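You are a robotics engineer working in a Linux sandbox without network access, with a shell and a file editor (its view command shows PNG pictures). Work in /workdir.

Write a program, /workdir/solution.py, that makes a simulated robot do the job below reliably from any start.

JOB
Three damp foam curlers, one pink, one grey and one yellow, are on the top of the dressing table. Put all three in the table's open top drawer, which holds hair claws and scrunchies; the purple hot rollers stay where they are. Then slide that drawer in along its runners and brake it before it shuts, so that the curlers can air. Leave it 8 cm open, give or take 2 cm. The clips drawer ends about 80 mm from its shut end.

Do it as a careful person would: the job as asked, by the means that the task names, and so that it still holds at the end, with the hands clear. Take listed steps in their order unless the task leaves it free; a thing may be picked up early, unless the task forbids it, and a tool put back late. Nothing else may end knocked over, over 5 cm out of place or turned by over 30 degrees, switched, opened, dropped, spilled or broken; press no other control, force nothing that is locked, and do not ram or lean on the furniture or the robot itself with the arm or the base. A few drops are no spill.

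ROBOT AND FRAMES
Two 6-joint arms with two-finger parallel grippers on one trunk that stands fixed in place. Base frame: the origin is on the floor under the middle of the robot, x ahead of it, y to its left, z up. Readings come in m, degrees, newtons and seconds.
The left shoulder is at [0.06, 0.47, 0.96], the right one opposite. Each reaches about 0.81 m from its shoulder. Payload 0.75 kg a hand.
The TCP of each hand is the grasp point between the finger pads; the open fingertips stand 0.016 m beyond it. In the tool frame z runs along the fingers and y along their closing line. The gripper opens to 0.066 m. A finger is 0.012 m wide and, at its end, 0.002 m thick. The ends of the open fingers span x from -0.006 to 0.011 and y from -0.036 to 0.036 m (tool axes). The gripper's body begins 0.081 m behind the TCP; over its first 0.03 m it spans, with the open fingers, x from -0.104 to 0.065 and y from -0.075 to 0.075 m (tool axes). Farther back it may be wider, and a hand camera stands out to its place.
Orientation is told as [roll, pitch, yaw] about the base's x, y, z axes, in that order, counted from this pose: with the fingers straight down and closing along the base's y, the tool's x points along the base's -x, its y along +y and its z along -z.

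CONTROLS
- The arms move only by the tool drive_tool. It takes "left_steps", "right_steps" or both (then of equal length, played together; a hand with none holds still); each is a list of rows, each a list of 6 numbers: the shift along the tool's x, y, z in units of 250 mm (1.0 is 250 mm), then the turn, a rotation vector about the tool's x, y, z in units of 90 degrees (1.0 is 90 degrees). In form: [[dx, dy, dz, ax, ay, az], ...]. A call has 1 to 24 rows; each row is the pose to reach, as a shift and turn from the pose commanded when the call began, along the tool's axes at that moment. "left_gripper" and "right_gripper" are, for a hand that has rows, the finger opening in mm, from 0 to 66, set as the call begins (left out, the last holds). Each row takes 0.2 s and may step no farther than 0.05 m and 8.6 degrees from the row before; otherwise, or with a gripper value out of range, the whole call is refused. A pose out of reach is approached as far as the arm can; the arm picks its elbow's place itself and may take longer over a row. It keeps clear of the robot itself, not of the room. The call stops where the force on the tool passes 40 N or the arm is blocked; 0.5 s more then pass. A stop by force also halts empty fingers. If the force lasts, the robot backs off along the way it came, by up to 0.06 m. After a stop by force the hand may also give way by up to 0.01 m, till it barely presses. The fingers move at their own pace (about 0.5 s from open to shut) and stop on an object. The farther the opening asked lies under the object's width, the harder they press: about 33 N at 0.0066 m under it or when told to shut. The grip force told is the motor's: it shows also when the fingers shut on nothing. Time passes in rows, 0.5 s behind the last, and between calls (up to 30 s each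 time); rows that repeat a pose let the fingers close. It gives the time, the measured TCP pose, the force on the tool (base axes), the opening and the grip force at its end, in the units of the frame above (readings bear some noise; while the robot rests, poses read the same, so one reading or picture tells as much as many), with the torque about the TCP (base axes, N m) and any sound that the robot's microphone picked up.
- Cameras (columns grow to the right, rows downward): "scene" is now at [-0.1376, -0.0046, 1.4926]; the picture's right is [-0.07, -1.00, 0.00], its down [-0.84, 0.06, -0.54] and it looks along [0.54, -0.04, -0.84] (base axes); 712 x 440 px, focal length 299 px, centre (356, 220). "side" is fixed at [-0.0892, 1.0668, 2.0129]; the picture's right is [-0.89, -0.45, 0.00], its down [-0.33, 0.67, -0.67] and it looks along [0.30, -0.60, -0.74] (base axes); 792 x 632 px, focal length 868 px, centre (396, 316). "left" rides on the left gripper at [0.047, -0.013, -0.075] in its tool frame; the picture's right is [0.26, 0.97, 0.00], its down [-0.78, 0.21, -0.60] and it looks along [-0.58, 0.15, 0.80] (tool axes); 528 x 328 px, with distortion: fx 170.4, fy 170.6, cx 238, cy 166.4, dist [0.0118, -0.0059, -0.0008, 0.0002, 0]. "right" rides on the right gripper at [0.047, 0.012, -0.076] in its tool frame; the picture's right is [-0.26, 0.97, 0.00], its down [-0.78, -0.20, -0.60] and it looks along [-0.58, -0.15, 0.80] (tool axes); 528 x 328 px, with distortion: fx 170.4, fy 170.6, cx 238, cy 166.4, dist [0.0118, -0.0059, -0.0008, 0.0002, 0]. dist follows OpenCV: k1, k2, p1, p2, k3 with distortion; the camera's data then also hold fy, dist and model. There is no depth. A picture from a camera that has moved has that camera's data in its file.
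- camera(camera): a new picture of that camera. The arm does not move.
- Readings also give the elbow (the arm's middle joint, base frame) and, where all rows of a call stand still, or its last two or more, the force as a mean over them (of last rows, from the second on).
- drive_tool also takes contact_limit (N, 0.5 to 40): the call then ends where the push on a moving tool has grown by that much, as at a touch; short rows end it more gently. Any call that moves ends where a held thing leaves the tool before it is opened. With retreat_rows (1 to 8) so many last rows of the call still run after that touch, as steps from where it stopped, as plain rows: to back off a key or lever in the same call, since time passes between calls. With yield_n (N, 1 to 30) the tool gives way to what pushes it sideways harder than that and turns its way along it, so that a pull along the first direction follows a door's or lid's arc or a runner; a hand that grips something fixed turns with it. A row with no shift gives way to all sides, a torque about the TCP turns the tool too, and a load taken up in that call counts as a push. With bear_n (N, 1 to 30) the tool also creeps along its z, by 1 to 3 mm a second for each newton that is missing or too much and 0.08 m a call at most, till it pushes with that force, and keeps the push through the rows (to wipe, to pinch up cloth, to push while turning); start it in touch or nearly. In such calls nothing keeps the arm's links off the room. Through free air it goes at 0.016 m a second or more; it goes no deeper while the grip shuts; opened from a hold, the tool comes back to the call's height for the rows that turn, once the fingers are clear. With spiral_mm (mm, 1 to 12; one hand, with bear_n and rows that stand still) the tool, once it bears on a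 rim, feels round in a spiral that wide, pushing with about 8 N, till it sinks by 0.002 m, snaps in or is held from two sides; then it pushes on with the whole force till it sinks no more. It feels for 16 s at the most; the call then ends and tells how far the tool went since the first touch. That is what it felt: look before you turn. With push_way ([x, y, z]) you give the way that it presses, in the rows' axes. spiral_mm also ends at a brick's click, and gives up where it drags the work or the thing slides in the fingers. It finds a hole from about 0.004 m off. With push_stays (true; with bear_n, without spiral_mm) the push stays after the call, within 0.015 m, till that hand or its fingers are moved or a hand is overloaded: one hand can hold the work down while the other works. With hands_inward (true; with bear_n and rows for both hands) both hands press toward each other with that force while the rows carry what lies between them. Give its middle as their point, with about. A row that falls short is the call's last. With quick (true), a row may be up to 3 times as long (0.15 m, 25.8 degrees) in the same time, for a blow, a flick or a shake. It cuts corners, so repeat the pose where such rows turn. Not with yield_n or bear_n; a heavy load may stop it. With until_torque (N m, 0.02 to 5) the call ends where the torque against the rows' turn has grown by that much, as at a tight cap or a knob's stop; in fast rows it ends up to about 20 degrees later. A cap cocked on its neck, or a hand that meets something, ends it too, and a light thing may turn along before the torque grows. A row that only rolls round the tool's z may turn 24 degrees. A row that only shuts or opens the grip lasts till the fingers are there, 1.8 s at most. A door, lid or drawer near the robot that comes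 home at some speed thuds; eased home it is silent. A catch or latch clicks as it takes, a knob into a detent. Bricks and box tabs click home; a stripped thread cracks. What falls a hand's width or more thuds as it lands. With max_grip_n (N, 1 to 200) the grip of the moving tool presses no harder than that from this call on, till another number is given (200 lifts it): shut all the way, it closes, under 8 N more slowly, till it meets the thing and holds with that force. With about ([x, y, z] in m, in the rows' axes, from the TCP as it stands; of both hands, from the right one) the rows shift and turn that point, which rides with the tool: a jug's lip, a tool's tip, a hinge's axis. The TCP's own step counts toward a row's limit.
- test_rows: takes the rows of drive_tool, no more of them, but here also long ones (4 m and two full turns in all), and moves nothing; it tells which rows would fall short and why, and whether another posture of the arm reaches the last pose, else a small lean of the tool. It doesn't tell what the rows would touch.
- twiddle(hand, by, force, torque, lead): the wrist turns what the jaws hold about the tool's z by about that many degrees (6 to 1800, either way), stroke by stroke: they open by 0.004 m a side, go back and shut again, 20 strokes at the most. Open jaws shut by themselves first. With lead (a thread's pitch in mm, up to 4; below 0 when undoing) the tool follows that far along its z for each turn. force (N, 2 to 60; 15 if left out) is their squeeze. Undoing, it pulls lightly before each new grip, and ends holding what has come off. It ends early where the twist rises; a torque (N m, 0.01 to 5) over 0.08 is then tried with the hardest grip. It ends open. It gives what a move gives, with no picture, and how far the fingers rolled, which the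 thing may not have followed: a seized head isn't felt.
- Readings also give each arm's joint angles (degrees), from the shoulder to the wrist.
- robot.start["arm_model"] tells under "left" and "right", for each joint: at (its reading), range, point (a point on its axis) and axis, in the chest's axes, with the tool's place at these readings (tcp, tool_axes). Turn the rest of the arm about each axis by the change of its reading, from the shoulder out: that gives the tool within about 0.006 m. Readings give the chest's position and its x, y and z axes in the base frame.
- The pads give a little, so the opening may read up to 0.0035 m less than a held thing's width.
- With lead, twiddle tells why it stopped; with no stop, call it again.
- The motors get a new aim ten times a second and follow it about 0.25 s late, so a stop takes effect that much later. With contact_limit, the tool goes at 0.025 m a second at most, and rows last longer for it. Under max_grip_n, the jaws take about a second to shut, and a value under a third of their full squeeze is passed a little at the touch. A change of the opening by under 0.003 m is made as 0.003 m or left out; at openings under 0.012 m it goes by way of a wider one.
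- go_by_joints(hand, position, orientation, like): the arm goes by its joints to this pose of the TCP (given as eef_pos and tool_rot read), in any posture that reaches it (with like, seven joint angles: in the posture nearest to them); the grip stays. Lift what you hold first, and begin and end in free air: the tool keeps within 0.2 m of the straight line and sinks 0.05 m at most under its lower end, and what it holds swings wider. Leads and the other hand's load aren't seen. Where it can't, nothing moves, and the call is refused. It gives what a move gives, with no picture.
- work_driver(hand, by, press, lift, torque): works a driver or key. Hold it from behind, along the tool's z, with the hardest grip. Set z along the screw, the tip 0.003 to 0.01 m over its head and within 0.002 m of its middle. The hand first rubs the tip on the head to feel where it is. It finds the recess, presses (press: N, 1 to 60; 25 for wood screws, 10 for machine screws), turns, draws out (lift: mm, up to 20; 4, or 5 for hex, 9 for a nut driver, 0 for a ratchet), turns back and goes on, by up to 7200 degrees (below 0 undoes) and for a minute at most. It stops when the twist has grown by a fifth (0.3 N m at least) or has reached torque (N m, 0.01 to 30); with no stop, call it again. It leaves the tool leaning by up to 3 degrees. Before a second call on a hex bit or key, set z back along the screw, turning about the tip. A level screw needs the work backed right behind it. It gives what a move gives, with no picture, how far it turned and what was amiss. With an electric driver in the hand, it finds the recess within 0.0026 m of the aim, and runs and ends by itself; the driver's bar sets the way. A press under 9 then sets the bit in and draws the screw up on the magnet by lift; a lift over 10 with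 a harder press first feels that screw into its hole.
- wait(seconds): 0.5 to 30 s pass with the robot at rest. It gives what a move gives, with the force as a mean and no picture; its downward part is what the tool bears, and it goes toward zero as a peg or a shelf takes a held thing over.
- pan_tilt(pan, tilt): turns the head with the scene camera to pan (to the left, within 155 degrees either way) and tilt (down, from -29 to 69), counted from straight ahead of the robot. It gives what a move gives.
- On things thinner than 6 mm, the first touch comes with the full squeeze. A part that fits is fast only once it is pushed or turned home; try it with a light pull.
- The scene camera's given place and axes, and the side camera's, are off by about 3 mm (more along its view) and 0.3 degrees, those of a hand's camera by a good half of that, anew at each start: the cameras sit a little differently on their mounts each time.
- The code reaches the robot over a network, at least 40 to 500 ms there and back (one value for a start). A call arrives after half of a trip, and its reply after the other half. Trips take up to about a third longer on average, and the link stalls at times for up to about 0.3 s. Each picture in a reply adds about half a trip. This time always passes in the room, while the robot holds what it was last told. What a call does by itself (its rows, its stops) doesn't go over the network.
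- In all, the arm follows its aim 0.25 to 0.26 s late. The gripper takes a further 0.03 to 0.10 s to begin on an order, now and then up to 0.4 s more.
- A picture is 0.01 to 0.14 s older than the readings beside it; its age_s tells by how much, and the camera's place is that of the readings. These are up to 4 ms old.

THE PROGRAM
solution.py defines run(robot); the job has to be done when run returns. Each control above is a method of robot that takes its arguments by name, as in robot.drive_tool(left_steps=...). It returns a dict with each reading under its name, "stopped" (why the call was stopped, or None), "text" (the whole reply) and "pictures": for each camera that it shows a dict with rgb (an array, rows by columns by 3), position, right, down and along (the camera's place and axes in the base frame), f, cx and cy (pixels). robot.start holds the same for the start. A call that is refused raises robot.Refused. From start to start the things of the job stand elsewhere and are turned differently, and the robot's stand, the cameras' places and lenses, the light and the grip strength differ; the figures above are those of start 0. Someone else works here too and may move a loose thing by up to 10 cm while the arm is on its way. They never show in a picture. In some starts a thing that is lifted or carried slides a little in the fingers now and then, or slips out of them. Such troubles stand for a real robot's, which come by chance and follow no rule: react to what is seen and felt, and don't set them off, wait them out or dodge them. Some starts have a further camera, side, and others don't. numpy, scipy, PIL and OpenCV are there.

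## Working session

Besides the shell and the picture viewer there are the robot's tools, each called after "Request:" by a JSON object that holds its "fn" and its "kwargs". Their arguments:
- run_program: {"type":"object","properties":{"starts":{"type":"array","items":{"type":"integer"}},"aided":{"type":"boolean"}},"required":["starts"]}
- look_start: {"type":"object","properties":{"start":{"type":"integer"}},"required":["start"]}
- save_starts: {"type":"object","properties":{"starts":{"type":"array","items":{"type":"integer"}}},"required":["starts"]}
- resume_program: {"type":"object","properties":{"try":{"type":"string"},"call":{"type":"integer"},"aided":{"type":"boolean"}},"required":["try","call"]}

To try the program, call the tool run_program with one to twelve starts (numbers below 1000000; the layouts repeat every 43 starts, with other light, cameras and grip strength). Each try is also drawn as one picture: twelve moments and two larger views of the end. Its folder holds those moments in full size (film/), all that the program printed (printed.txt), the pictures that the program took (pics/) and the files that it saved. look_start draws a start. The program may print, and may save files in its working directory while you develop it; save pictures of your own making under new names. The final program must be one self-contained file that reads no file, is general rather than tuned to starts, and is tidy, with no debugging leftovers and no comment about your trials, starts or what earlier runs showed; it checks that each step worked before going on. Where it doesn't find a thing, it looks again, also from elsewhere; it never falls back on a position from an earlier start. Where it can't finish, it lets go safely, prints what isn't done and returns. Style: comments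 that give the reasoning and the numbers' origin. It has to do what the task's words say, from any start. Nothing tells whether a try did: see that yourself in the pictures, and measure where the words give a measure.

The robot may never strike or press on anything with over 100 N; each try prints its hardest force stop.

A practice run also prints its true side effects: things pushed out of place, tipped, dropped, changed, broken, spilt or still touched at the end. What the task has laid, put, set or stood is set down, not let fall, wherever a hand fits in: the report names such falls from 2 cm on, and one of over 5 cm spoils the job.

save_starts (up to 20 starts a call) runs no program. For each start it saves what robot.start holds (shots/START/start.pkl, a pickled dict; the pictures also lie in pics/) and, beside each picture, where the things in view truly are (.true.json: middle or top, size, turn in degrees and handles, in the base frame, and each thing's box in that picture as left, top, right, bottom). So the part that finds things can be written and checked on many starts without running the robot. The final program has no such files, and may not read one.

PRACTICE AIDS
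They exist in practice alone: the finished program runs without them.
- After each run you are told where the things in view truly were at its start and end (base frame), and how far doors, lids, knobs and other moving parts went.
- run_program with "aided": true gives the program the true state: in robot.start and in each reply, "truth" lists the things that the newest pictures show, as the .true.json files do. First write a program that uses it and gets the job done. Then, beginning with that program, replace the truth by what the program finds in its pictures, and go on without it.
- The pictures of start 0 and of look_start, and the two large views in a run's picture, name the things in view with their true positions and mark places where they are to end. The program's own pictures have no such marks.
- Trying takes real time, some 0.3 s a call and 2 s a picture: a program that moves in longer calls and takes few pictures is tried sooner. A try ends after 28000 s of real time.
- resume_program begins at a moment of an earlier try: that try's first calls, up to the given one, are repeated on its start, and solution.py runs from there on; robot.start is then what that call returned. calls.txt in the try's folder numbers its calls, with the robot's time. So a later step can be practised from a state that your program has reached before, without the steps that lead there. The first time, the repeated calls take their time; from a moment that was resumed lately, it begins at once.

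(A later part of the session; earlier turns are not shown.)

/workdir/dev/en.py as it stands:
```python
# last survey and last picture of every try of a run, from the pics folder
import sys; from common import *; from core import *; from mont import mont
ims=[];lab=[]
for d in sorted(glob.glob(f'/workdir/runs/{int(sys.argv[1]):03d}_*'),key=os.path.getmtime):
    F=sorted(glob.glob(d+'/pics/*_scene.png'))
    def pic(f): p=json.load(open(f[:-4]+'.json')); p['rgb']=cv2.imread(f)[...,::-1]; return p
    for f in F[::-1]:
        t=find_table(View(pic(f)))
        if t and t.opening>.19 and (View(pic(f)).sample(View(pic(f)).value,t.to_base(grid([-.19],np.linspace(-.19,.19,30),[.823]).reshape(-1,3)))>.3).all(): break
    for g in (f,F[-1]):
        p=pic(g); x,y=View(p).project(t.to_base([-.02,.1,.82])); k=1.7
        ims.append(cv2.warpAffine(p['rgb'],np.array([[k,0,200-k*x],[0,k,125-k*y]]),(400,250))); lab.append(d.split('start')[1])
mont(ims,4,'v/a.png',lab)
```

```bash
cd /workdir/dev && sed -n 480,920p core.py
```

```text
def find_near(view, guess, doubt):
    """The curler where it shows about as guessed, or None."""
    shape = binary_dilation(guess.silhouette(view), iterations=20)
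    least = 0.3 * guess.silhouette(view).sum()
    fits = [fit_curler(view, patch, guess, doubt)
            for patch in patches(view, guess.colour, purity=0.2)
            if patch.sum() > least and (patch & shape).any()]
    return max((fit for fit in fits if fit.match > 0.75), key=lambda fit: fit.match, default=None)


class Clutter:
    """The room that is left by the things which stand on a level, from one view."""

    def __init__(self, view, taken, level):
        self.view, self.level = view, level
        taken = cv2.medianBlur(np.uint8(taken), 3)
        self.pixels = cv2.distanceTransform(1 - taken, cv2.DIST_L2, 5)

    def room(self, points):
        """Things rise from the level, so a point is as free as the freest point that
        shows on the plumb line under it."""
        line = np.repeat(points[:, None], 5, 1)
        line[..., 2] = np.linspace(self.level, points[:, 2], 5).T
        return (self.view.sample(self.pixels, line, 10) * self.view.pixel_size(line)).max(1)


def top_clutter(view, table, curlers):
    """All on the top that is coloured or dark, but for the curlers, whose shape is known."""
    taken = (view.saturation > 0.14) | (view.value < 0.45)
    taken &= table.from_base(view.all_on_level(TOP_Z))[..., 0] > 0
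    for curler in curlers:
        taken &= ~binary_dilation(curler.silhouette(view), iterations=3)
    return Clutter(view, taken, TOP_Z)


def drawer_clutter(view, table):
    """All that shows through the drawer's mouth and is not its wood."""
    u = table.from_base(view.all_on_level(FRONT_Z))[..., 0]
    taken = (abs(view.hue - 35) > 9) | (view.saturation < 0.22) | (view.value < 0.15)
    return Clutter(view, taken & (u > 0.006 - table.gap) & (u < 0), FLOOR_Z)


# -------------------------------------------------------------------- moving

class Arm:
    """One arm, with the curler that it holds (in the tool frame), if any."""

    def __init__(self, robot, readings, side):
        self.robot, self.readings, self.side = robot, readings, side
        self.shoulder = SHOULDER[side]
        self.outward = np.sign(self.shoulder[1])
        self.held = None

    @property
    def position(self):
        return np.array(self.readings[self.side + "_eef_pos"])

    @property
    def axes(self):
        angles = self.readings[self.side + "_tool_rot"]
        return Rotation.from_euler("xyz", angles, degrees=True).as_matrix() @ aim(0, 0)

    @property
    def opening(self):
        return self.readings[self.side + "_opening"]

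    @property
    def torque(self):
        return np.array(self.readings[self.side + "_ft_torque"])

    @property
    def caught(self):
        """Whether the hand's body bears on something: friction gives 0.55 N m at most."""
        return np.linalg.norm(self.torque) > 0.8

    @property
    def span(self):
        return np.linalg.norm(self.wrist(self.position, self.axes))

    @property
    def slant(self):
        """The angle by which the held curler's free end points below the fingers' line."""
        return np.degrees(np.arctan2(self.held.axis[0], self.held.axis[2]))

    def wrist(self, position, axes):
        """The wrist's place, counted from the shoulder, for a pose of the tool."""
        return position - HAND * axes[:, 2] - self.shoulder

    def posture(self, position, axes):
        """The upper arm's rise above level and the wrist's flex (degrees) for a pose.

        Only flex downward and sideways counts. The hand gets straight above the forearm's
        line only through a straight wrist, where the forearm would have to spin at once."""
        wrist = self.wrist(position, axes)
        span = np.linalg.norm(wrist)
        rise = np.arcsin(wrist[2] / span)
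        bend = np.arccos(min(span / (UPPER_ARM + FOREARM), 1))  # the two links are nearly alike
        down, aside, along = axes[:, 2] @ aim(heading_of(wrist), 90 + np.degrees(rise - bend))
        return np.degrees([rise + bend, np.arctan2(np.hypot(max(down, 0), aside), along)])

    def spare_reach(self, position, axes):
        """How much farther out the wrist could be; negative if the pose is not to be had."""
        wrist = self.wrist(position, axes)
        # A wholly straight arm could not correct itself.
        spare = UPPER_ARM + FOREARM - 0.01 - np.linalg.norm(wrist)
        # The joints' ranges end with the upper arm 9 degrees above level and the flex at 126.
        rise, flex = self.posture(position, axes)
        if spare < 0 or np.hypot(*wrist[:2]) < 0.06 or rise < 12 or flex > 120:
            return -1.0
        return min(spare, 0.001 * (flex - LEAST_FLEX))  # a degree counts as 0.001 m

    def raised(self, position, heading):
        """Tool axes for that place, raised toward `heading` as far as the reach asks."""
        return max((aim(heading, pitch) for pitch in range(40, 76, 5)),
                   key=lambda axes: min(self.spare_reach(position, axes), 0.02))

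    def drive(self, rows, **options):
        steps = {self.side + "_steps": np.asarray(rows).tolist()}
        self.readings.update(self.robot.drive_tool(**steps, **options))
        return self.readings["stopped"]

    def twist_to(self, axes):
        return Rotation.from_matrix(self.axes.T @ axes).as_rotvec(degrees=True)

    def part_way(self, position, axes, share):
        """The pose at that share of the straight way to another."""
        twist = Rotation.from_rotvec(share * self.twist_to(axes), degrees=True).as_matrix()
        return self.position + share * (position - self.position), self.axes @ twist

    def detour(self, position, axes):
        """A pose with the fingers dipped, to go by where the straight way would straighten
        the wrist; else None."""
        way = [self.part_way(position, axes, share) for share in np.linspace(0, 1, 21)]
        flexes = [self.posture(*pose)[1] for pose in way]
        if min(flexes) > min(1.5 * LEAST_FLEX, 0.75 * flexes[0], 0.75 * flexes[-1]):
            return None
        place, turned = way[np.argmin(flexes)]
        for dip in range(10, 61, 10):
            # The wrist rises instead of moving outward, which keeps it within reach.
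            dipped = turn(unit(np.cross(UP, turned[:, 2])), dip) @ turned
            pose = place + HAND * (dipped - turned)[:, 2] * [1, 1, 0], dipped
            if self.posture(*pose)[1] > 2.5 * LEAST_FLEX:
                break
        return pose

    def rows_toward(self, position, axes, step):
        """One call's rows for a straight move, and whether they go all the way.

        They are reckoned from the measured pose but added to the commanded one, so the
        command keeps the lead that the soft joints need."""
        twist = self.twist_to(axes)
        # Easing in and out makes the middle rows 1.3 times as long as the mean. A row may
        # turn 8.6 degrees, and a call takes 24 of them.
        needed = 1.3 * max(np.linalg.norm(position - self.position) / step,
                           np.linalg.norm(twist) / 8.3)
        calls = int(needed / 24) + 1
        time = np.linspace(0, 1, int(needed / calls) + 2)[1:]
        # A turning hand swings the wrist outward: keep the elbow from straightening on the way.
        longest = np.clip(max(self.span, np.linalg.norm(self.wrist(position, axes))), 0.58, 0.6)
        rows = []
        for share in (time - 0.3 * np.sin(2 * np.pi * time) / (2 * np.pi)) / calls:
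            place, turned = self.part_way(position, axes, share)
            wrist = self.wrist(place, turned)
            way = place - self.position - unit(wrist) * max(np.linalg.norm(wrist) - longest, 0)
            rows.append([*way @ self.axes / 0.25, *share * twist / 90])
        return rows, calls == 1

    def move(self, position, axes=None, step=BRISK, insist=True):
        """Go to a pose, straight if the wrist allows it, by `step` a row at most."""
        axes = self.axes if axes is None else axes
        if pose := self.detour(position, axes):
            self.move_straight(*pose, step, insist)
        self.move_straight(position, axes, step, insist)

    def move_straight(self, position, axes, step, insist):
        last_span = np.linalg.norm(self.wrist(position, axes))
        for _ in range(5):
            rows, all_the_way = self.rows_toward(position, axes, step)
            stopped = self.drive(rows)
            self.check_hold()
            # Friction leaves the hand up to 0.06 m and 6 degrees short.
            arrived = (within(0.08, position, self.position)
                       and np.linalg.norm(self.twist_to(axes)) < 15)
            if stopped:
                # As a nearly straight arm draws in, its friction alone can read as 40 N. It
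                # is past that once the wrist is within 0.55 m, and sooner at a brisk pace.
                if not (insist and "force" in stopped and self.span > max(0.55, last_span - 0.005)):
                    raise Stopped(f"the {self.side} arm was {stopped}")
                step = BRISK
            elif all_the_way and arrived:
                return
        raise Stopped(f"the {self.side} arm does not get where it is sent")

    def lower(self, position, axes):
        """Go down to a pose, or till the hand bears on something. Returns the height left.

        The force reading swings by 40 N where the elbow reverses, so a touch is told by
        the lag instead. The soft arm presses by up to 2 N for each mm of it. Less lag will
        do near the goal, where a touch is expected, or where the torque bears it out."""
        lag = 0.0
        while ((rest := self.position[2] - position[2]) > 0.004 + lag / 2
               and lag < (0.003 if self.caught else 0.018)):
            goal = position + max(rest - 0.011 + lag / 4, 0) * UP
            try:
                self.move(goal, axes, step=0.008, insist=False)
            except Stopped:
                break
            lag = max(lag + self.position[2] - goal[2], 0)
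        return self.position[2] - position[2]

    def set_fingers(self, opening, rows=1):
        self.drive(np.zeros((rows, 6)), max_grip_n=GRIP_N,
                   **{self.side + "_gripper": round(1000 * opening)})

    def grip(self, curler):
        """Shut the fingers on a curler; its axis is to point to the end that stays free."""
        self.set_fingers(0, rows=8)  # the foam goes on yielding for a second
        held = curler.into(self.position, self.axes)
        flat = [1, 0, 1]  # the pads bring it into their middle plane
        self.held = Curler(held.colour, held.centre * flat, frame_about(held.axis * flat, TOOL_Y))
        self.check_hold()

    def release(self, opening=WIDE):
        self.held = None
        self.set_fingers(opening)

    def check_hold(self):
        if self.held and self.opening < EMPTY:
            colour, self.held = self.held.colour, None
            raise Mishap(f"the {colour} curler is not in the {self.side} hand")

    def still_holds(self):
        """Shut the fingers anew and tell whether there is a curler between them."""
        if self.held:
            self.set_fingers(0, rows=4)
            if self.opening < EMPTY:
                self.held = None
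        return self.held is not None

    def load(self):
        """The held curler in the base frame. The pads give by about 0.002 m."""
        return Curler(self.held.colour, self.position + self.axes @ self.held.centre,
                      self.axes @ self.held.frame, self.opening + 0.002)

    def rise(self):
        """Go straight up out of the drawer, or from among the things on the top."""
        if self.position[2] < CLEAR_Z - 0.01:
            self.move(np.append(self.position[:2], max(CLEAR_Z, self.position[2] + 0.06)))

    def park(self):
        """Draw the hand in, high beside its shoulder, where it hides nothing of the work."""
        place = self.shoulder + [0.2, 0.13 * self.outward, 0.17]
        if not within(0.03, place, self.position):
            self.rise()
            self.move(place, aim(0, 0))
        if self.readings[self.side + "_joint angles"][5] < 0:
            # The wrist has folded over backward, and straight moves would keep it so.
            self.readings.update(self.robot.go_by_joints(
                hand=self.side, position=place.tolist(), orientation=[0, 0, 0],
                like=[0, 0, 0, 90, 0, 90, 0]))


# ------------------------------------------------------------------ planning

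Grasp = namedtuple("Grasp", "arm curler axes opening score")
Berth = namedtuple("Berth", "position axes tilt score")


def grip_point(curler, axes, inset=TAKE_INSET):
    """The TCP's place for a grip on the end that the curler's axis points away from."""
    return curler.centre - curler.axis * (LENGTH / 2 - inset) - axes @ PAD


def pointing_from(curler, axes):
    """The same curler, with its axis pointing away from a hand that has those axes."""
    flip = 1 if curler.axis @ axes[:, 2] > 0 else -1
    return Curler(curler.colour, curler.centre, curler.frame * [flip, 1, flip], curler.width)


def shortfall(curler, axes):
    """How far the TCP has to stay above the grip point, because the open fingertips would
    else meet the table beside a lying curler."""
    return 0 if curler.upright else max(-(TIP_CORNERS @ axes[2]).min() - RADIUS + 0.002, 0)


def pick_point(curler, axes):
    return grip_point(pointing_from(curler, axes), axes, PICK_INSET) + shortfall(curler, axes) * UP


def hand_spheres(position, axes, opening):
    finger = FINGER + [0, opening / 2, 0, 0]
    spheres = np.vstack([finger, finger * [1, -1, 1, 1], BODY])
    return position + spheres[:, :3] @ axes.T, spheres[:, 3]


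def room_round(centres, radii, curlers, clutter):
    """The least gap between some spheres and the things near them."""
    gaps = [clutter.room(centres)] + [curler.distance(centres) for curler in curlers]
    return (np.min(gaps, 0) - radii).min()


def grasp_choices(arm, curler):
    """Tool axes that take the curler by its sides, each with a cost in m of clearance.

    The hand comes from the robot's side and is always raised a little. That keeps its
    bracket from hanging over what stands behind the curlers, and adds to the reach."""
    radial = heading_of(curler.centre - arm.shoulder)
    if curler.upright:
        for swing, pitch in product(range(-45, 46, 15), range(25, 71, 5)):
            yield aim(radial + swing, pitch), 1e-4 * (abs(swing) + abs(pitch - 30))
        return
    for end, skew, pitch, lean in product((1, -1), range(-45, 46, 15), (20, 32, 45, 58),
                                          (0, -10, 10)):
        heading = heading_of(end * curler.axis) + skew  # the closing pads turn it by the skew
        if np.cos(np.radians(heading - radial)) > -0.2:
            cost = 8e-6 * skew ** 2 + 6e-4 * abs(lean) + 1e-4 * abs(pitch - 32)
            yield turn(turn(UP, heading)[:, 0], lean) @ aim(heading, pitch), cost


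def hover_point(arm, point, axes):
    """Back along the fingers and up to the carrying height: within reach if `point` is."""
    hover = np.append((point - STAND_OFF * axes[:, 2])[:2], CARRY_Z)
    homeward = unit((arm.shoulder - hover) * [1, 1, 0])
    choices = (hover + back * homeward for back in np.arange(0, 0.1, 0.01))
    return next((place for place in choices if arm.spare_reach(place, axes) > 0.01), hover)


def plan_grasp(arm, curler, others, clutter):
    """The grasp within reach that keeps the hand clearest of other things, or None."""
    best = None
    for axes, cost in grasp_choices(arm, curler):
        point = pick_point(curler, axes)
        way_in = [point - back * axes[:, 2] for back in np.linspace(0, STAND_OFF, 4)]
        spare = min(arm.spare_reach(place, axes) for place in way_in)
        if spare < 0:
            continue
        for opening in (WIDE, AJAR):
            centres, radii = map(np.concatenate, zip(*(hand_spheres(place, axes, opening)
                                                       for place in way_in)))
            room = room_round(centres, radii, others, clutter)
            into_top = min((centres[:, 2] - radii).min() - TOP_Z, 0)
            # 0.02 m covers the errors of camera and arm; more room adds nothing.
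            score = (min(room, 0.02) + into_top + 0.4 * min(spare, 0.025) - cost
                     - 0.2 * (WIDE - opening))
            if best is None or score > best.score:
                best = Grasp(arm, curler, axes, opening, score)
    return best


def plan_berth(arm, holds, table, clutter, stowed):
    """Where and how the arm can set a curler on the drawer's floor, or None. `holds` lists
    the hand's possible tilts, each with the curler as it would lie in the hand.

    The drawer's mouth is 0.18 m wide. The gripper is 0.17 m across its camera and bracket
    but 0.15 m along its rail, so it goes in with the rail across the mouth, midway."""
    heading = table.heading - 90 * arm.outward

    def floor_room(spot, along):
        spot = spot[None] + along * table.leftward
        return np.min([clutter.room(spot)]
                      + [other.distance(spot + RADIUS * UP) for other in stowed]) - RADIUS

    best = None
    for tilt, held in holds:
        slope = np.degrees(np.arccos(min(abs(aim(0, tilt)[2] @ held.axis), 1)))
        stands = slope < 20
        axes = turn(table.leftward, -LEAN) @ aim(heading, tilt)
        foot = axes @ (held.centre + stands * held.axis * LENGTH / 2)
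        foot[2] = (held.rims() @ axes[2]).min()
        askew = max(min(slope, 90 - slope) - 8, 0)  # from 8 degrees it settles gently
        u = -table.gap / 2 + (foot - axes @ RAIL) @ table.inward
        for v in np.arange(-0.15, 0.151, 0.005):
            spot = table.to_base([u, v, FLOOR_Z])
            position = spot - foot
            spare = min(arm.spare_reach(np.append(position[:2], z), axes)
                        for z in (position[2] - 0.01, WALL_Z, CLEAR_Z))
            centres, radii = hand_spheres(position, axes, WIDE)
            low = centres[:, 2] - radii < WALL_Z + 0.02
            outermost = (abs(table.from_base(centres[low])[:, 1]) + radii[low]).max()
            if spare < 0 or outermost > WALL_HALF - 0.03:
                continue
            room = min([floor_room(spot, along) for along in ([0] if stands else [-0.02, 0, 0.02])]
                       + [(other.distance(centres) - radii).min() for other in stowed])
            # Room counts most. Then fill the row tightly from the left, the curlers' side,
            # where the next one would find room too.
            score = (4 * min(room, BERTH_ROOM) + min(floor_room(spot, -0.045), BERTH_ROOM)
                     + 0.08 * v + 0.3 * min(spare, 0.02) - 8e-4 * askew - 1e-4 * abs(tilt))
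            if best is None or score > best.score:
                best = Berth(position, axes, tilt, score)
    return best


def upright_hold(tilt):
    """A curler in the frame of a hand that has taken it over, upright at that `tilt`."""
    frame = turn(TOOL_Y, tilt)
    return Curler(None, PAD + frame[:, 2] * (LENGTH / 2 - TAKE_INSET), frame)


# ------------------------------------------------------------------- the job

class Job:
    def __init__(self, robot):
        self.robot = robot
        self.readings = dict(robot.start)
        self.arms = [Arm(robot, self.readings, side) for side in ("left", "right")]
        self.whites = {}
        self.table = self.top = self.floor = None
        self.waiting = {}  # the curlers that are seen on the top, by colour
        self.stowed = {}   # those in the drawer
        # What the arms' errors call for: each hand's shift in the drawer's mouth, and the trail.
        self.lanes = dict.fromkeys(self.arms, 0.0)
        self.trail = PUSH_TRAIL

    # ---- looking

    def look(self, camera):
        """A new view. Each camera's colour cast is taken from the marble once."""
        picture = self.robot.camera(camera=camera)["pictures"][camera]
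        view = View(picture, self.whites.get(camera))
        if self.table and camera not in self.whites:
            white = view.marble_white(self.table)
            if white is not None:
                self.whites[camera] = white
                view.balance(white)
        return view

    def face(self, point):
        """Turn the head camera, which sits about at (-0.13, 0, 1.5), to a point."""
        sight = point - [-0.13, 0.0, 1.5]
        tilt = np.degrees(np.arcsin(-unit(sight)[2]))
        self.robot.pan_tilt(pan=float(heading_of(sight)), tilt=float(min(tilt, 68)))

    def face_work(self):
        self.face(self.table.to_base([0.0, 0.15, TOP_Z]))

    def locate_table(self):
        for arm in self.arms:
            arm.park()
        for y in (0.1, 0.45, -0.3, 0.25, -0.1):
            self.face(np.array([0.5, y, TOP_Z]))
```

```bash
cd /workdir/dev && sed -n 920,1400p core.py
```

```text
            self.face(np.array([0.5, y, TOP_Z]))
            self.table = find_table(self.look("scene"))
            if self.table:
                self.face_work()
                return
        raise Mishap("the open drawer was not found")

    def on_top(self, point):
        u, v, _ = self.table.from_base(point)
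        return -0.04 < u < 0.45 and -0.3 < v < 0.9  # with a margin for the cameras' errors

    def in_drawer(self, point):
        u, v, _ = self.table.from_base(point)
        return -self.table.gap < u < 0.2 and abs(v) < WALL_HALF

    def missing(self):
        return [c for c in HUES if c not in self.waiting and c not in self.stowed]

    def survey(self):
        """With the arms out of the way, see what is on the top and in the drawer."""
        for arm in self.arms:
            arm.park()
        view = self.look("scene")
        self.table = find_table(view) or self.table
        # A curler counts as stowed while its colour shows within 0.04 m (12 pixels) of its berth.
        self.stowed = {colour: curler for colour, curler in self.stowed.items() if 20 < np.sum(
            view.foam(colour) & binary_dilation(curler.silhouette(view), iterations=12))}
        self.waiting = {}
        for colour in self.missing():
            if curler := find_resting(view, colour, TOP_Z, self.on_top, HEAD_SIGHT):
                self.waiting[colour] = curler
        if not self.waiting and self.missing():
            self.search()
        self.top = top_clutter(view, self.table, self.waiting.values())
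        self.floor = drawer_clutter(view, self.table)

    def search(self):
        """Look for missing curlers with the hands' cameras: over the top, and only then in
        the drawer, where a scrunchie might pass for one."""
        for u, v in ((0.1, 0.25), (0.1, 0.45), (0.05, 0.65), (0.05, 0.0), (-0.08, 0.0)):
            place = self.table.to_base([u, v, CARRY_Z])
            arm = min(self.arms, key=lambda arm: np.linalg.norm(place - arm.shoulder))
            axes = aim(heading_of(place - arm.shoulder), 25)
            place = hover_point(arm, place, axes)
            if arm.spare_reach(place, axes) < 0:
                continue
            self.other(arm).park()
            arm.move(place, axes)
            view = self.look(arm.side)
            for colour in self.missing():
                if curler := find_resting(view, colour, TOP_Z, self.on_top, HAND_SIGHT):
                    self.waiting[colour] = curler
                elif u < 0 and (curler := find_resting(view, colour, FLOOR_Z, self.in_drawer,
                                                       HAND_SIGHT)):
                    self.stowed[colour] = curler
            if self.waiting:
                return
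        for arm in self.arms:
            arm.park()

    # ---- taking a curler from the top

    def choose_grasp(self):
        """The clearest grasp; among equals the nearest, which frees the way to the others."""
        grasps = []
        for arm, curler in product(self.arms, self.waiting.values()):
            others = [other for other in self.waiting.values() if other is not curler]
            if grasp := plan_grasp(arm, curler, others, self.top):
                grasps.append(grasp)
        if not grasps:
            raise Mishap("no curler on the top is within reach")
        return max(grasps, key=lambda grasp: grasp.score
                   - 0.02 * np.linalg.norm(grasp.curler.centre - grasp.arm.shoulder))

    def look_again(self, arm, wanted, slack):
        """Take the wanted curler's place from the hand's camera. Tells whether that curler or
        a neighbour in full view is off by `slack` more than that camera's 5 degrees explain."""
        view, changed = self.look(arm.side), False
        for colour, known in list(self.waiting.items()):
            leeway = slack + np.radians(5) * np.linalg.norm(known.centre - view.origin)
            in_place = partial(within, leeway, known.centre)
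            # Where a curler is expected, a poorer outline will do than elsewhere.
            seen = (find_resting(view, colour, TOP_Z, self.on_top, HAND_SIGHT) or
                    find_resting(view, colour, TOP_Z, in_place, HAND_SIGHT._replace(match=0.75)))
            moved = seen and not in_place(seen.centre)
            if known is wanted:
                if seen is None:
                    raise Mishap(f"the {colour} curler is no longer where it was seen")
                self.waiting[colour] = seen
                changed |= moved or abs(seen.axis @ known.axis) < 0.95
            elif moved and view.shows(seen.rims()):
                self.waiting[colour], changed = seen, True
        return changed

    def approach(self):
        """Hover before a curler. Plan anew if the hand's camera shows that any was moved.

        The first new plan rests on a new survey, which has the curlers and the things
        round them in one picture. After that the hand's camera has the last word."""
        for first in (True, False, False, False):
            grasp = self.choose_grasp()
            arm = grasp.arm
            self.other(arm).park()
            point = pick_point(grasp.curler, grasp.axes)
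            hover = hover_point(arm, point, grasp.axes)
            arm.move(hover, grasp.axes)
            arm.move(point - STAND_OFF * grasp.axes[:, 2], grasp.axes)
            # The head camera errs by 0.01 m. After a new survey, a small miss is the arm's.
            changed = self.look_again(arm, grasp.curler, 0.01 if first else 0.025)
            curler = self.waiting[grasp.curler.colour]
            if not changed and arm.spare_reach(pick_point(curler, grasp.axes), grasp.axes) >= 0:
                return grasp._replace(curler=curler)
            arm.move(hover, grasp.axes)
            if first:
                self.survey()
        raise Mishap("the curlers do not stay put")

    def close_in(self, arm, curler, axes, point_on, doubt):
        """Bring the open fingers round a curler by the hand's own camera, and shut them.
        The arm's errors cancel as the curler comes between the pads."""
        # Across the curler, the pads are 0.012 m wide. Along the closing line the fingers
        # have 0.008 m or more to spare. Along the curler, a grip 0.005 m off still holds.
        tolerance = np.array([0.0035, 0.005, 0.005])
        # A joint that reverses sticks for up to 0.03 m, so a miss that one nudge does
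        # not nearly cure gets a new run-up.
        for back, leeway in 2 * [(0.055, 0), (0.02, 0), (0, 1), (0, 1.7)]:
            arm.move(point_on(curler, axes) - back * axes[:, 2], axes, step=0.02)
            seen = find_near(self.look(arm.side), curler, doubt)
            if seen is None or not within(0.025, seen.centre, curler.centre):
                raise Mishap(f"the {curler.colour} curler is not before the {arm.side} hand")
            curler = seen
            miss = (point_on(curler, axes) - arm.position) @ frame_about(curler.axis, axes[:, 1])
            if np.all(abs(miss) < leeway * tolerance):
                arm.grip(pointing_from(curler, axes))
                return
        raise Mishap(f"the {arm.side} hand does not get round the {curler.colour} curler")

    def pick(self):
        """Take a curler and lift it. Returns the arm."""
        arm, curler, axes, opening, _ = self.approach()
        hover = hover_point(arm, pick_point(curler, axes), axes)
        if abs(arm.opening - opening) > 0.003:
            arm.release(opening)
        doubt = (0.015, 0.015, 0.007, 4, 4) if curler.upright else (0.015, 0.007, 0.015, 4, 15)
        try:
            self.close_in(arm, curler, axes, pick_point, doubt)
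            del self.waiting[curler.colour]
            # Straight up at first; the joints' friction swallows 0.03 m of this.
            arm.move(arm.position + 0.06 * UP - 0.015 * axes[:, 2], axes, step=0.02)
            arm.move(hover, axes)
        except Mishap:
            if not arm.held:
                arm.release(opening)
                arm.move(hover, axes)
            raise
        return arm

    # ---- passing it to the other hand

    def other(self, arm):
        return self.arms[arm is self.arms[0]]

    def berth(self, arm, holds=None):
        holds = holds or [(tilt, arm.held) for tilt in range(-35, 41, 5)]
        return plan_berth(arm, holds, self.table, self.floor, self.stowed.values())

    def bring_over_drawer(self, arm, position, axes):
        """Carry along the top as far as the drawer, not across the open floor."""
        u, v, _ = self.table.from_base(arm.position)
        if abs(v) > WALL_HALF:
            corner = self.table.to_base([min(u, 0.03), np.sign(v) * (WALL_HALF - 0.03), CARRY_Z])
            arm.move(corner, arm.raised(corner, heading_of(corner - arm.shoulder)))
        arm.move(position, axes)

    def hand_over(self, giver, tilt):
        """Pass the curler on above the drawer. The giver rolls over so that the free end
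        points at the taker, whose fingers close crosswise to the giver's and short of
        them. The taker grips askew by the tilt that it will need in the drawer."""
        taker, side = self.other(giver), giver.outward
        # Midway between the shoulders, as far as that is well over the drawer.
        line = self.table.to_base(grid([-self.table.gap / 2], np.linspace(-0.1, 0.1, 11), [1.0]))
        place = min(line.reshape(-1, 3), key=lambda point: abs(point[1]))
        # The hands share the slant so that neither wrist comes near to straight. A curler
        # that was taken lying points up from the fingers already and needs no roll.
        pitch = 90 - 0.4 * abs(giver.slant)
        rolls = (90, 180) if giver.slant > 0 else (0,)
        turns = [giver.raised(place, -90 * side)]
        turns += [aim(-90 * side, pitch, -roll * side) for roll in rolls]
        self.bring_over_drawer(giver, place, turns[0])
        done = 1
        try:
            for axes in turns[1:]:
                giver.move(place, axes)
                done += 1
            self.take_from(giver, taker, tilt)
        finally:
            # Back the way it turned: the wrist's roll ends at 175 degrees.
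            for axes in reversed(turns[:min(done, len(turns) - 1)]):
                giver.move(place + [0, 0.17 * side, 0.05], axes)
        return taker

    def take_from(self, giver, taker, tilt):
        doubt = (0.015, 0.015, 0.015, 6, 12)
        for tries_left in (2, 1, 0):
            if taker.opening < WIDE - 0.003:
                taker.release()
            curler = giver.load()
            for back in (STAND_OFF + 0.02, STAND_OFF):
                # The camera's side of the hand faces the robot, clear of the table.
                closing = np.cross(curler.axis, [1.0, 0.0, 0.0])
                axes = frame_about(-curler.axis, closing) @ turn(TOOL_Y, -tilt)
                ready = grip_point(pointing_from(curler, axes), axes) - back * axes[:, 2]
                taker.move(ready, axes)
                giver.check_hold()
                curler = find_near(self.look(taker.side), curler, doubt) or curler
            try:
                self.close_in(taker, pointing_from(curler, axes), axes, grip_point, doubt)
                self.ease_off(giver, taker)
                break
            except Mishap:
                holds = giver.still_holds()
                taker.release()
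                taker.move(ready, axes)
                if not (holds and tries_left):
                    raise
        away = giver.position - 0.07 * giver.load().axis
        giver.release()
        giver.move(away, step=0.02)
        taker.check_hold()

    @staticmethod
    def ease_off(giver, taker):
        """As the giver eases, the foam flattens the other way. The taker's fingers follow
        it by 0.002 m or more, down to 0.02 m, and the giver steadies it till they have."""
        before = taker.opening
        for _ in range(3):
            giver.set_fingers(giver.opening + 0.0035, rows=4)
            taker.check_hold()
            if taker.opening > max(before - 0.001, 0.022):
                raise Mishap(f"the {taker.side} hand is not on the curler")
            if taker.opening < giver.opening - 0.004:
                return

    # ---- setting it down

    def line_up(self, arm):
        """Hover over a berth, and see on the way whether the curler has slid in the fingers."""
        if berth := self.berth(arm):
            above = np.append(berth.position[:2], CLEAR_Z)
            self.bring_over_drawer(arm, hover_point(arm, above, berth.axes), berth.axes)
            seen = find_near(self.look(arm.side), arm.load(), (0.008, 0.001, 0.012, 2, 10))
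            if seen and seen.match > 0.87:
                arm.held = seen.into(arm.position, arm.axes)
            return self.berth(arm) or berth
        raise Mishap(f"the {arm.side} hand does not reach the drawer's floor")

    def stow(self, arm):
        """Set the held curler on the drawer's floor and take the hand out."""
        berth = self.line_up(arm)
        for _ in range(5):
            position, axes = berth.position + self.lanes[arm] * self.table.inward, berth.axes
            above = np.append(position[:2], CLEAR_Z)
            arm.move(above, axes)
            # This far down only the fingers are in the mouth; from there on, feel the way.
            arm.move(np.append(position[:2], FRONT_Z + 0.02), axes, step=0.02)
            # Aim 0.005 m deep, as the arm may read that much low; a scrunchie is 0.02 m thick.
            rest = arm.lower(position - 0.005 * UP, axes)
            if rest < (0.013 if arm.caught else 0.035):
                break
            # The hand has 0.012 m a side in the mouth. The torque tells which edge it has met.
            self.lanes[arm] += np.copysign(0.012, arm.torque @ self.table.leftward)
            arm.move(above, axes, step=0.02)
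        else:
            self.lanes[arm] = 0.0
            raise Mishap("the hand does not get down into the drawer")
        self.stowed[arm.held.colour] = arm.load()
        arm.release(AJAR)
        arm.move(position + 0.06 * UP, axes, step=0.012)
        arm.move(above, axes, step=0.025)

    def put_back(self, arm):
        """Set a curler that cannot be stowed on the freest part of the top within reach."""
        pitch = (arm.slant + 15) % 90 - 15  # at which the curler stands, or else lies
        spots = grid(np.arange(0.04, 0.2, 0.02), np.arange(-0.25, 0.55, 0.02), [TOP_Z])
        choices = []
        for spot, lean in product(self.table.to_base(spots.reshape(-1, 3)), (0, LEAN)):
            axes = aim(heading_of(spot - arm.shoulder), pitch + lean)
            position = spot - (arm.held.rims() @ axes[2]).min() * UP
            if min(arm.spare_reach(position + up * UP, axes) for up in (0, 0.06)) > 0.005:
                centres, radii = hand_spheres(position, axes, AJAR)
                room = room_round(np.vstack([centres, spot]), np.append(radii, LENGTH / 2),
                                  self.waiting.values(), self.top)
                from_edge = self.table.from_base(spot)[0] - LENGTH / 2
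                choices.append((min(room, from_edge) - 1e-3 * lean, position, axes))
        if not choices:
            raise Mishap(f"the {arm.side} hand finds no place to set its curler down")
        _, position, axes = max(choices, key=lambda choice: choice[0])
        hover = hover_point(arm, position, axes)
        arm.rise()
        arm.move(hover_point(arm, arm.position, arm.axes))
        arm.move(hover, axes)
        arm.move(position + 0.06 * UP, axes)
        arm.lower(position - 0.005 * UP, axes)
        arm.release(AJAR)
        arm.move(position + 0.06 * UP, axes, step=0.012)
        arm.move(hover, axes)

    def free_hands(self):
        for arm in self.arms:
            if arm.still_holds():
                self.other(arm).release()
                self.other(arm).park()
                self.put_back(arm)

    def deliver(self, arm):
        """Stow the held curler, by the other hand if that one has a clearly better berth."""
        own = self.berth(arm)
        passed = self.berth(self.other(arm), [(t, upright_hold(t)) for t in range(0, 26, 5)])
        if passed and (own is None or passed.score > own.score + 0.016):  # 0.004 m of room
            arm = self.hand_over(arm, passed.tilt)
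        self.stow(arm)

    def stow_curlers(self):
        """Three rounds do it; the others are for curlers that were moved or have slipped."""
        for _ in range(10):
            self.survey()
            if not self.waiting:
                return
            try:
                self.deliver(self.pick())
            except Mishap as mishap:
                print(f"Trying again: {mishap}.")
                self.free_hands()
        self.survey()

    # ---- the drawer

    def measure_opening(self, side=1):
        """Bring the drawer's opening up to date; False if that side of its front is hidden."""
        opening = find_opening(self.look("scene"), self.table, side)
        self.table.opening = opening or self.table.opening
        return opening is not None

    def reach_before_drawer(self, u, z):
        """Put shut fingertips before the drawer's front, where an arm reaches all the way in.
        Best is 0.04 m short of the middle, which leaves the far end in view. Returns the arm."""
        table, axes = self.table, aim(self.table.heading, PUSH_PITCH[0])
        last = u + table.opening - WANTED_OPENING
        choices = [(min(0.03, *(arm.spare_reach(table.to_base(place), axes) for place in
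                                ([u, v, CLEAR_Z], [u, v, z], [last, v, z]))) - 0.1 * abs(v), arm, v)
                   for arm in reversed(self.arms) for v in arm.outward * np.linspace(0.04, 0.16, 4)]
        _, arm, v = max(choices, key=lambda choice: choice[0])
        arm.set_fingers(0)
        arm.move(table.to_base([u, v, CLEAR_Z]), axes)
        arm.move(table.to_base([u, v, FRONT_Z + 0.05]), axes)
        if arm.lower(table.to_base([u, v, z]), axes) > 0.012:
            arm.park()
            raise Mishap("the fingers do not get down before the drawer")
        return arm

    def slide_drawer(self):
        """Slide the drawer in with the fingertips on its front, in ever shorter and slower
        strokes, measuring after each, so that it comes to rest at the wanted opening.

        A stretching arm's friction reads as 20 N and more, which together with the drawer's
        drag would pass the 40 N stop. So the hand pushes by swinging from the wrist."""
        table = self.table
        first, z = -table.gap - PUSH_TRAIL - 0.023, FRONT_Z - 0.016
        arm = self.reach_before_drawer(first, z)
        u, v, _ = table.from_base(arm.position)
        hanging = aim(table.heading, PUSH_PITCH[0])
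        try:
            for _ in range(30):
                rest = table.opening - WANTED_OPENING
                if rest < OPENING_TOLERANCE / 6:
                    break
                stroke = np.clip(0.7 * rest, 0.007, 0.025)
                pitch = np.degrees(np.arcsin(arm.axes[:, 2] @ table.inward + stroke / HAND))
                if pitch > PUSH_PITCH[1]:  # off the front, bring the wrist up for a new swing
                    arm.move(table.to_base([u - 0.03, v, z]), hanging)
                    u, v, _ = table.from_base(arm.position)
                    continue
                arm.move(table.to_base([u + stroke, v, z]), aim(table.heading, pitch),
                         step=min(0.006, stroke / 3))
                (u, v, _), before = table.from_base(arm.position), table.opening
                table.opening = min(before, SETBACK - u - self.trail)  # in case it is not seen
                if self.measure_opening(-arm.outward) and table.opening < before - 0.003:
                    self.trail = -table.gap - u
        finally:
            arm.move(table.to_base([max(u - 0.05, first), v, z + 0.01]), hanging, step=0.015)
            arm.park()

    def do(self):
        self.locate_table()
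        self.stow_curlers()
        if self.waiting:
            raise Mishap("not all curlers could be taken from the top")
        for _ in range(4):
            try:
                self.slide_drawer()
            except Mishap as mishap:
                print(f"Starting over at the drawer: {mishap}.")
            reckoned = self.table.opening
            if not self.measure_opening():
                self.locate_table()
            self.trail += reckoned - self.table.opening
            if self.table.opening < WANTED_OPENING + OPENING_TOLERANCE / 2:
                break

    def let_go(self):
        """Set down what a hand still holds and draw the hands in, as far as each step goes."""
        for step in [self.free_hands] + [arm.park for arm in self.arms]:
            try:
                step()
            except (Mishap, self.robot.Refused) as mishap:
                print(f"The hands are not clear: {mishap}.")

    def report(self):
        undone = [f"the {colour} curler is not seen in the drawer"
                  for colour in HUES if colour not in self.stowed]
        if self.table is None or abs(self.table.opening - WANTED_OPENING) > OPENING_TOLERANCE:
            undone.append("the drawer does not stand 8 cm open")
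        if undone:
            print("Not done: " + "; ".join(undone) + ".")
        else:
            print(f"Done: the curlers are in the drawer, {1000 * self.table.opening:.0f} mm open.")


def run(robot):
    job = Job(robot)
    try:
        job.do()
    except (Mishap, robot.Refused) as mishap:
        print(f"Giving up: {mishap}.")
        job.let_go()
    job.report()
```

```bash
cd /workdir/dev && python3 en.py 42; ls /workdir; ls /workdir/*/042* -d
```

```text
__pycache__
dev
pics
runs
shots
solution.py
start0
/workdir/runs/042_start224371
/workdir/runs/042_start238992
/workdir/runs/042_start240022
/workdir/runs/042_start255586
/workdir/runs/042_start296213
/workdir/runs/042_start602684
```

View /workdir/dev/v/a.png

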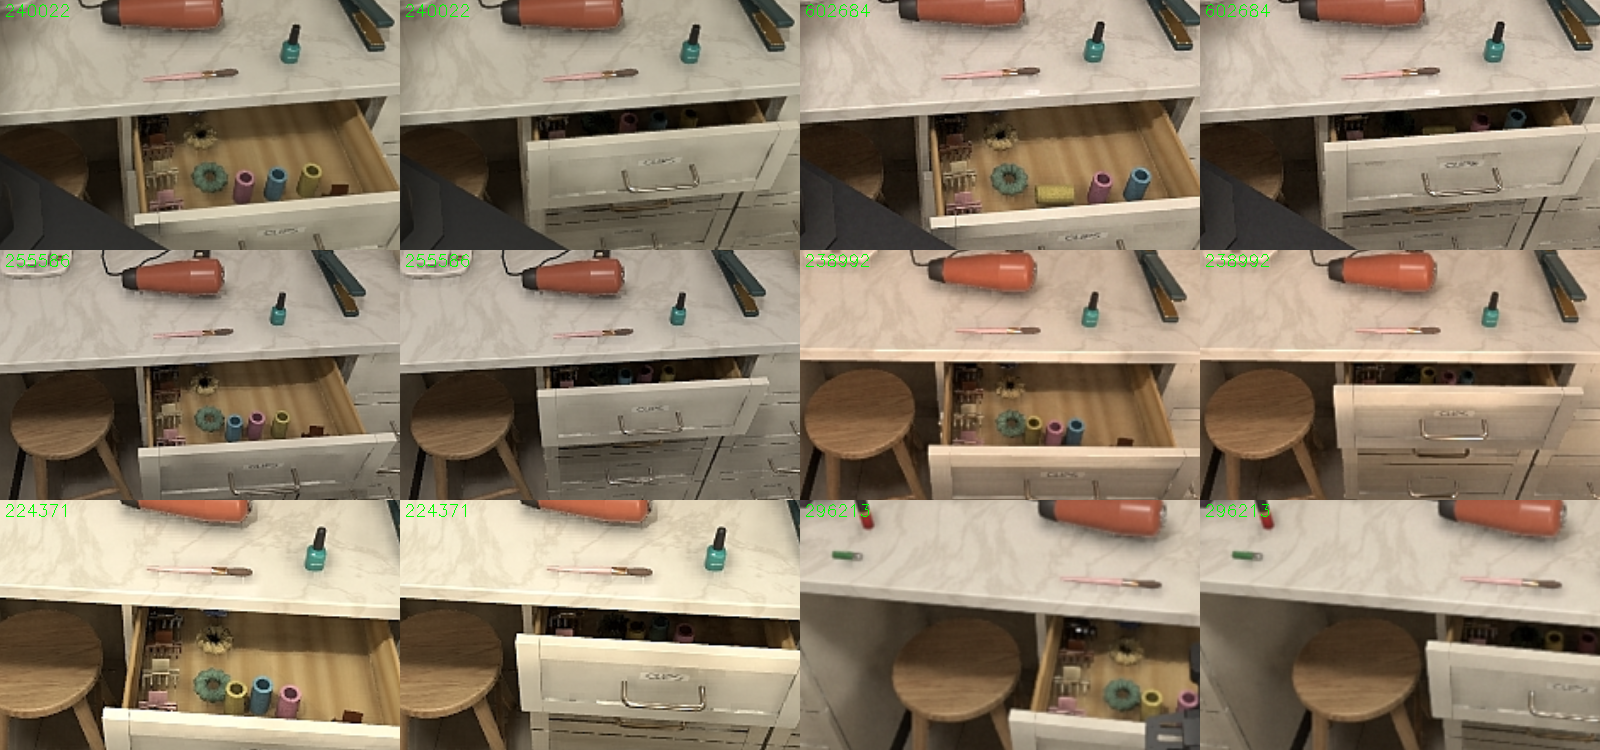

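```bash
cd /workdir/runs/042_start602684; ls; cat printed.txt | cut -c1-220 | head -20; ls *.txt *.log 2>/dev/null; cat /workdir/dev/dbg.py
```

```text
calls.txt
film
film.png
log.pkl
pics
printed.txt
solution.py
trace.txt
Trying again: the pink curler is not before the left hand.
Done: the curlers are in the drawer, 77 mm open.
calls.txt
printed.txt
trace.txt


# ======== debug wrapper
import pickle, sys, time as _time
np.set_printoptions(precision=1, suppress=True, linewidth=250)
_run = run; _LOG = []; _TXT = []; _S = {}
def _p(*a): _TXT.append(' '.join(str(x) for x in a))
def _who():
    f = sys._getframe(2); n = []
    while f and len(n) < 2:
        if f.f_code.co_name not in ('move', '_move', 'w', '_look'): n.append(f.f_code.co_name)
        f = f.f_back
    return '<'.join(n)
class _R:
    def __init__(s, r): s.r = r
    def __getattr__(s, k): return getattr(s.r, k)
    def go_by_joints(s, **k):
        d = s.r.go_by_joints(**k); _p('   BYJOINTS', d[k['hand'] + '_joint angles'], d['stopped']); return d
    def camera(s, camera):
        d = s.r.camera(camera=camera); j = _S['job']
        _LOG.append({**{k: v for k, v in j.readings.items() if k not in ('arm_model', 'truth')}, **d, 'white': j.whites.get(camera), 'tag': _who()})
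        _S['truth'] = d.get('truth'); _p(f'  [pic {len(_LOG)-1} {camera}]', [t['now'] for t in d.get('truth', []) if t['name'] == 'clips drawer' and 'now' in t and t['now'] != .21] or '')
        return d
_i = Job.__init__
def _init(s, r): _i(s, r); _S['job'] = s
Job.__init__ = _init
_m = Arm.move
_dt = Arm.detour
def _det(s, *a):
    o = _dt(s, *a)
    if o: _p('   DETOUR', s.side, s.posture(*o))
    return o
Arm.detour = _det
def _move(s, position, axes=None, step=0.04, **k):
    a = s.axes if axes is None else axes
    try: return _m(s, position, axes, step, **k)
    finally:
        r = s.readings; t = _S['job'].table
        _p(r['t'], s.side[0], _who(), 'at', np.int32((t.from_base(s.position) if t else s.position) * 1000), 'err', (s.position - position) @ a * 1000, '%.0fdeg' % np.degrees(Rotation.from_matrix(s.axes @ a.T).magnitude()), 'F', np.int32(r[s.side + '_ft_force']), 'T %.2f %.2f' % (np.linalg.norm(r[s.side + '_ft_torque']), t.leftward @ r[s.side + '_ft_torque'] if t else 0), 'op', s.opening, 'q', np.int32(r[s.side + '_joint angles'])[[0, 1, 3, 4, 5, 6]], (r["stopped"] or "").replace("the force on the tool changed by as much as was asked", "touch").split(";")[0][11:90])
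Arm.move = _move
_f = Arm.set_fingers
def _sf(s, *a, **k):
    _f(s, *a, **k); r = s.readings; _p(r['t'], s.side[0], 'fingers', a, r['left_opening'], r['right_opening'], r[s.side + '_grip_force'], 'rel', (_S['job'].other(s).position - s.position) @ s.axes * 1000, r['stopped'] or '')
Arm.set_fingers = _sf
_d = Arm.drive
def _drv(s, *a, **k):
    o = _d(s, *a, **k)
    if o: _p('   STOP', s.readings['t'], o[:110])
    for l in s.readings['text'].split('\n'):
        if 'sound' in l or 'heard' in l or 'thud' in l: _p('   SOUND', l)
    return o
Arm.drive = _drv
def _desc(c):
    if c is None: return None
    j = _S['job']; s = f'{c.colour} {j.table.from_base(c.centre)*1000} tilt {np.degrees(np.arccos(min(1,abs(c.axis[2])))):.0f} m {c.match:.2f}'
    cam = list(_LOG[-1]['pictures'])[0]
    for a in j.arms:
        if a.side == cam:
            h = pointing_from(c, a.axes).into(a.position, a.axes); s += f' tool {h.centre*1000} {np.degrees(np.arctan2(h.axis[:2], h.axis[2]))}'
    T = [t for t in _S.get('truth') or [] if t['name'] == 'foam curler']
    if T:
        t = min(T, key=lambda t: np.linalg.norm(t['centre'] - c.centre)); s += f" vs true {(c.centre-t['centre'])*1000} tilt {t['tilt']}"
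    return s
def _wrap(name, show):
    f = globals()[name]
    def w(*a, **k):
        t0 = _time.time(); o = f(*a, **k); _p('    ', name, show(o, a), '(%.1fs)' % (_time.time() - t0) if _time.time() - t0 > 1 else '')
        if name == 'find_near': _LOG[-1]['guess'] = (a[1].__dict__, a[2])
        return o
    globals()[name] = w
_wrap('find_resting', lambda o, a: _desc(o) or f'{a[1]} {a[2]} None')
_wrap('find_near', lambda o, a: _desc(o))
_wrap('find_table', lambda o, a: o and (o.origin[:2] * 1000, round(float(o.heading), 1), round(float(o.opening), 4)))
_wrap('find_opening', lambda o, a: o and round(o, 4))
_wrap('plan_grasp', lambda o, a: o and f'{o.arm.side} {o.curler.colour} pitch {np.degrees(np.arccos(-o.axes[2,2])):.0f} swing {heading_of(o.axes[:,2])-heading_of(o.curler.centre-o.arm.shoulder):.0f} open {o.opening} score {o.score*1000:.1f}')
_wrap('plan_berth', lambda o, a: o and f'{a[0].side} {a[2].from_base(o.position)*1000} tilt {o.tilt} score {o.score*1000:.1f}')
def run(robot):
    try: _run(_R(robot))
    finally:
        for d in _LOG:
            for p in d['pictures'].values(): p['rgb'] = cv2.imencode('.png', p['rgb'])[1]
        pickle.dump(_LOG, open('log.pkl', 'wb')); open('trace.txt', 'w').write('\n'.join(_TXT) + '\n')
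```

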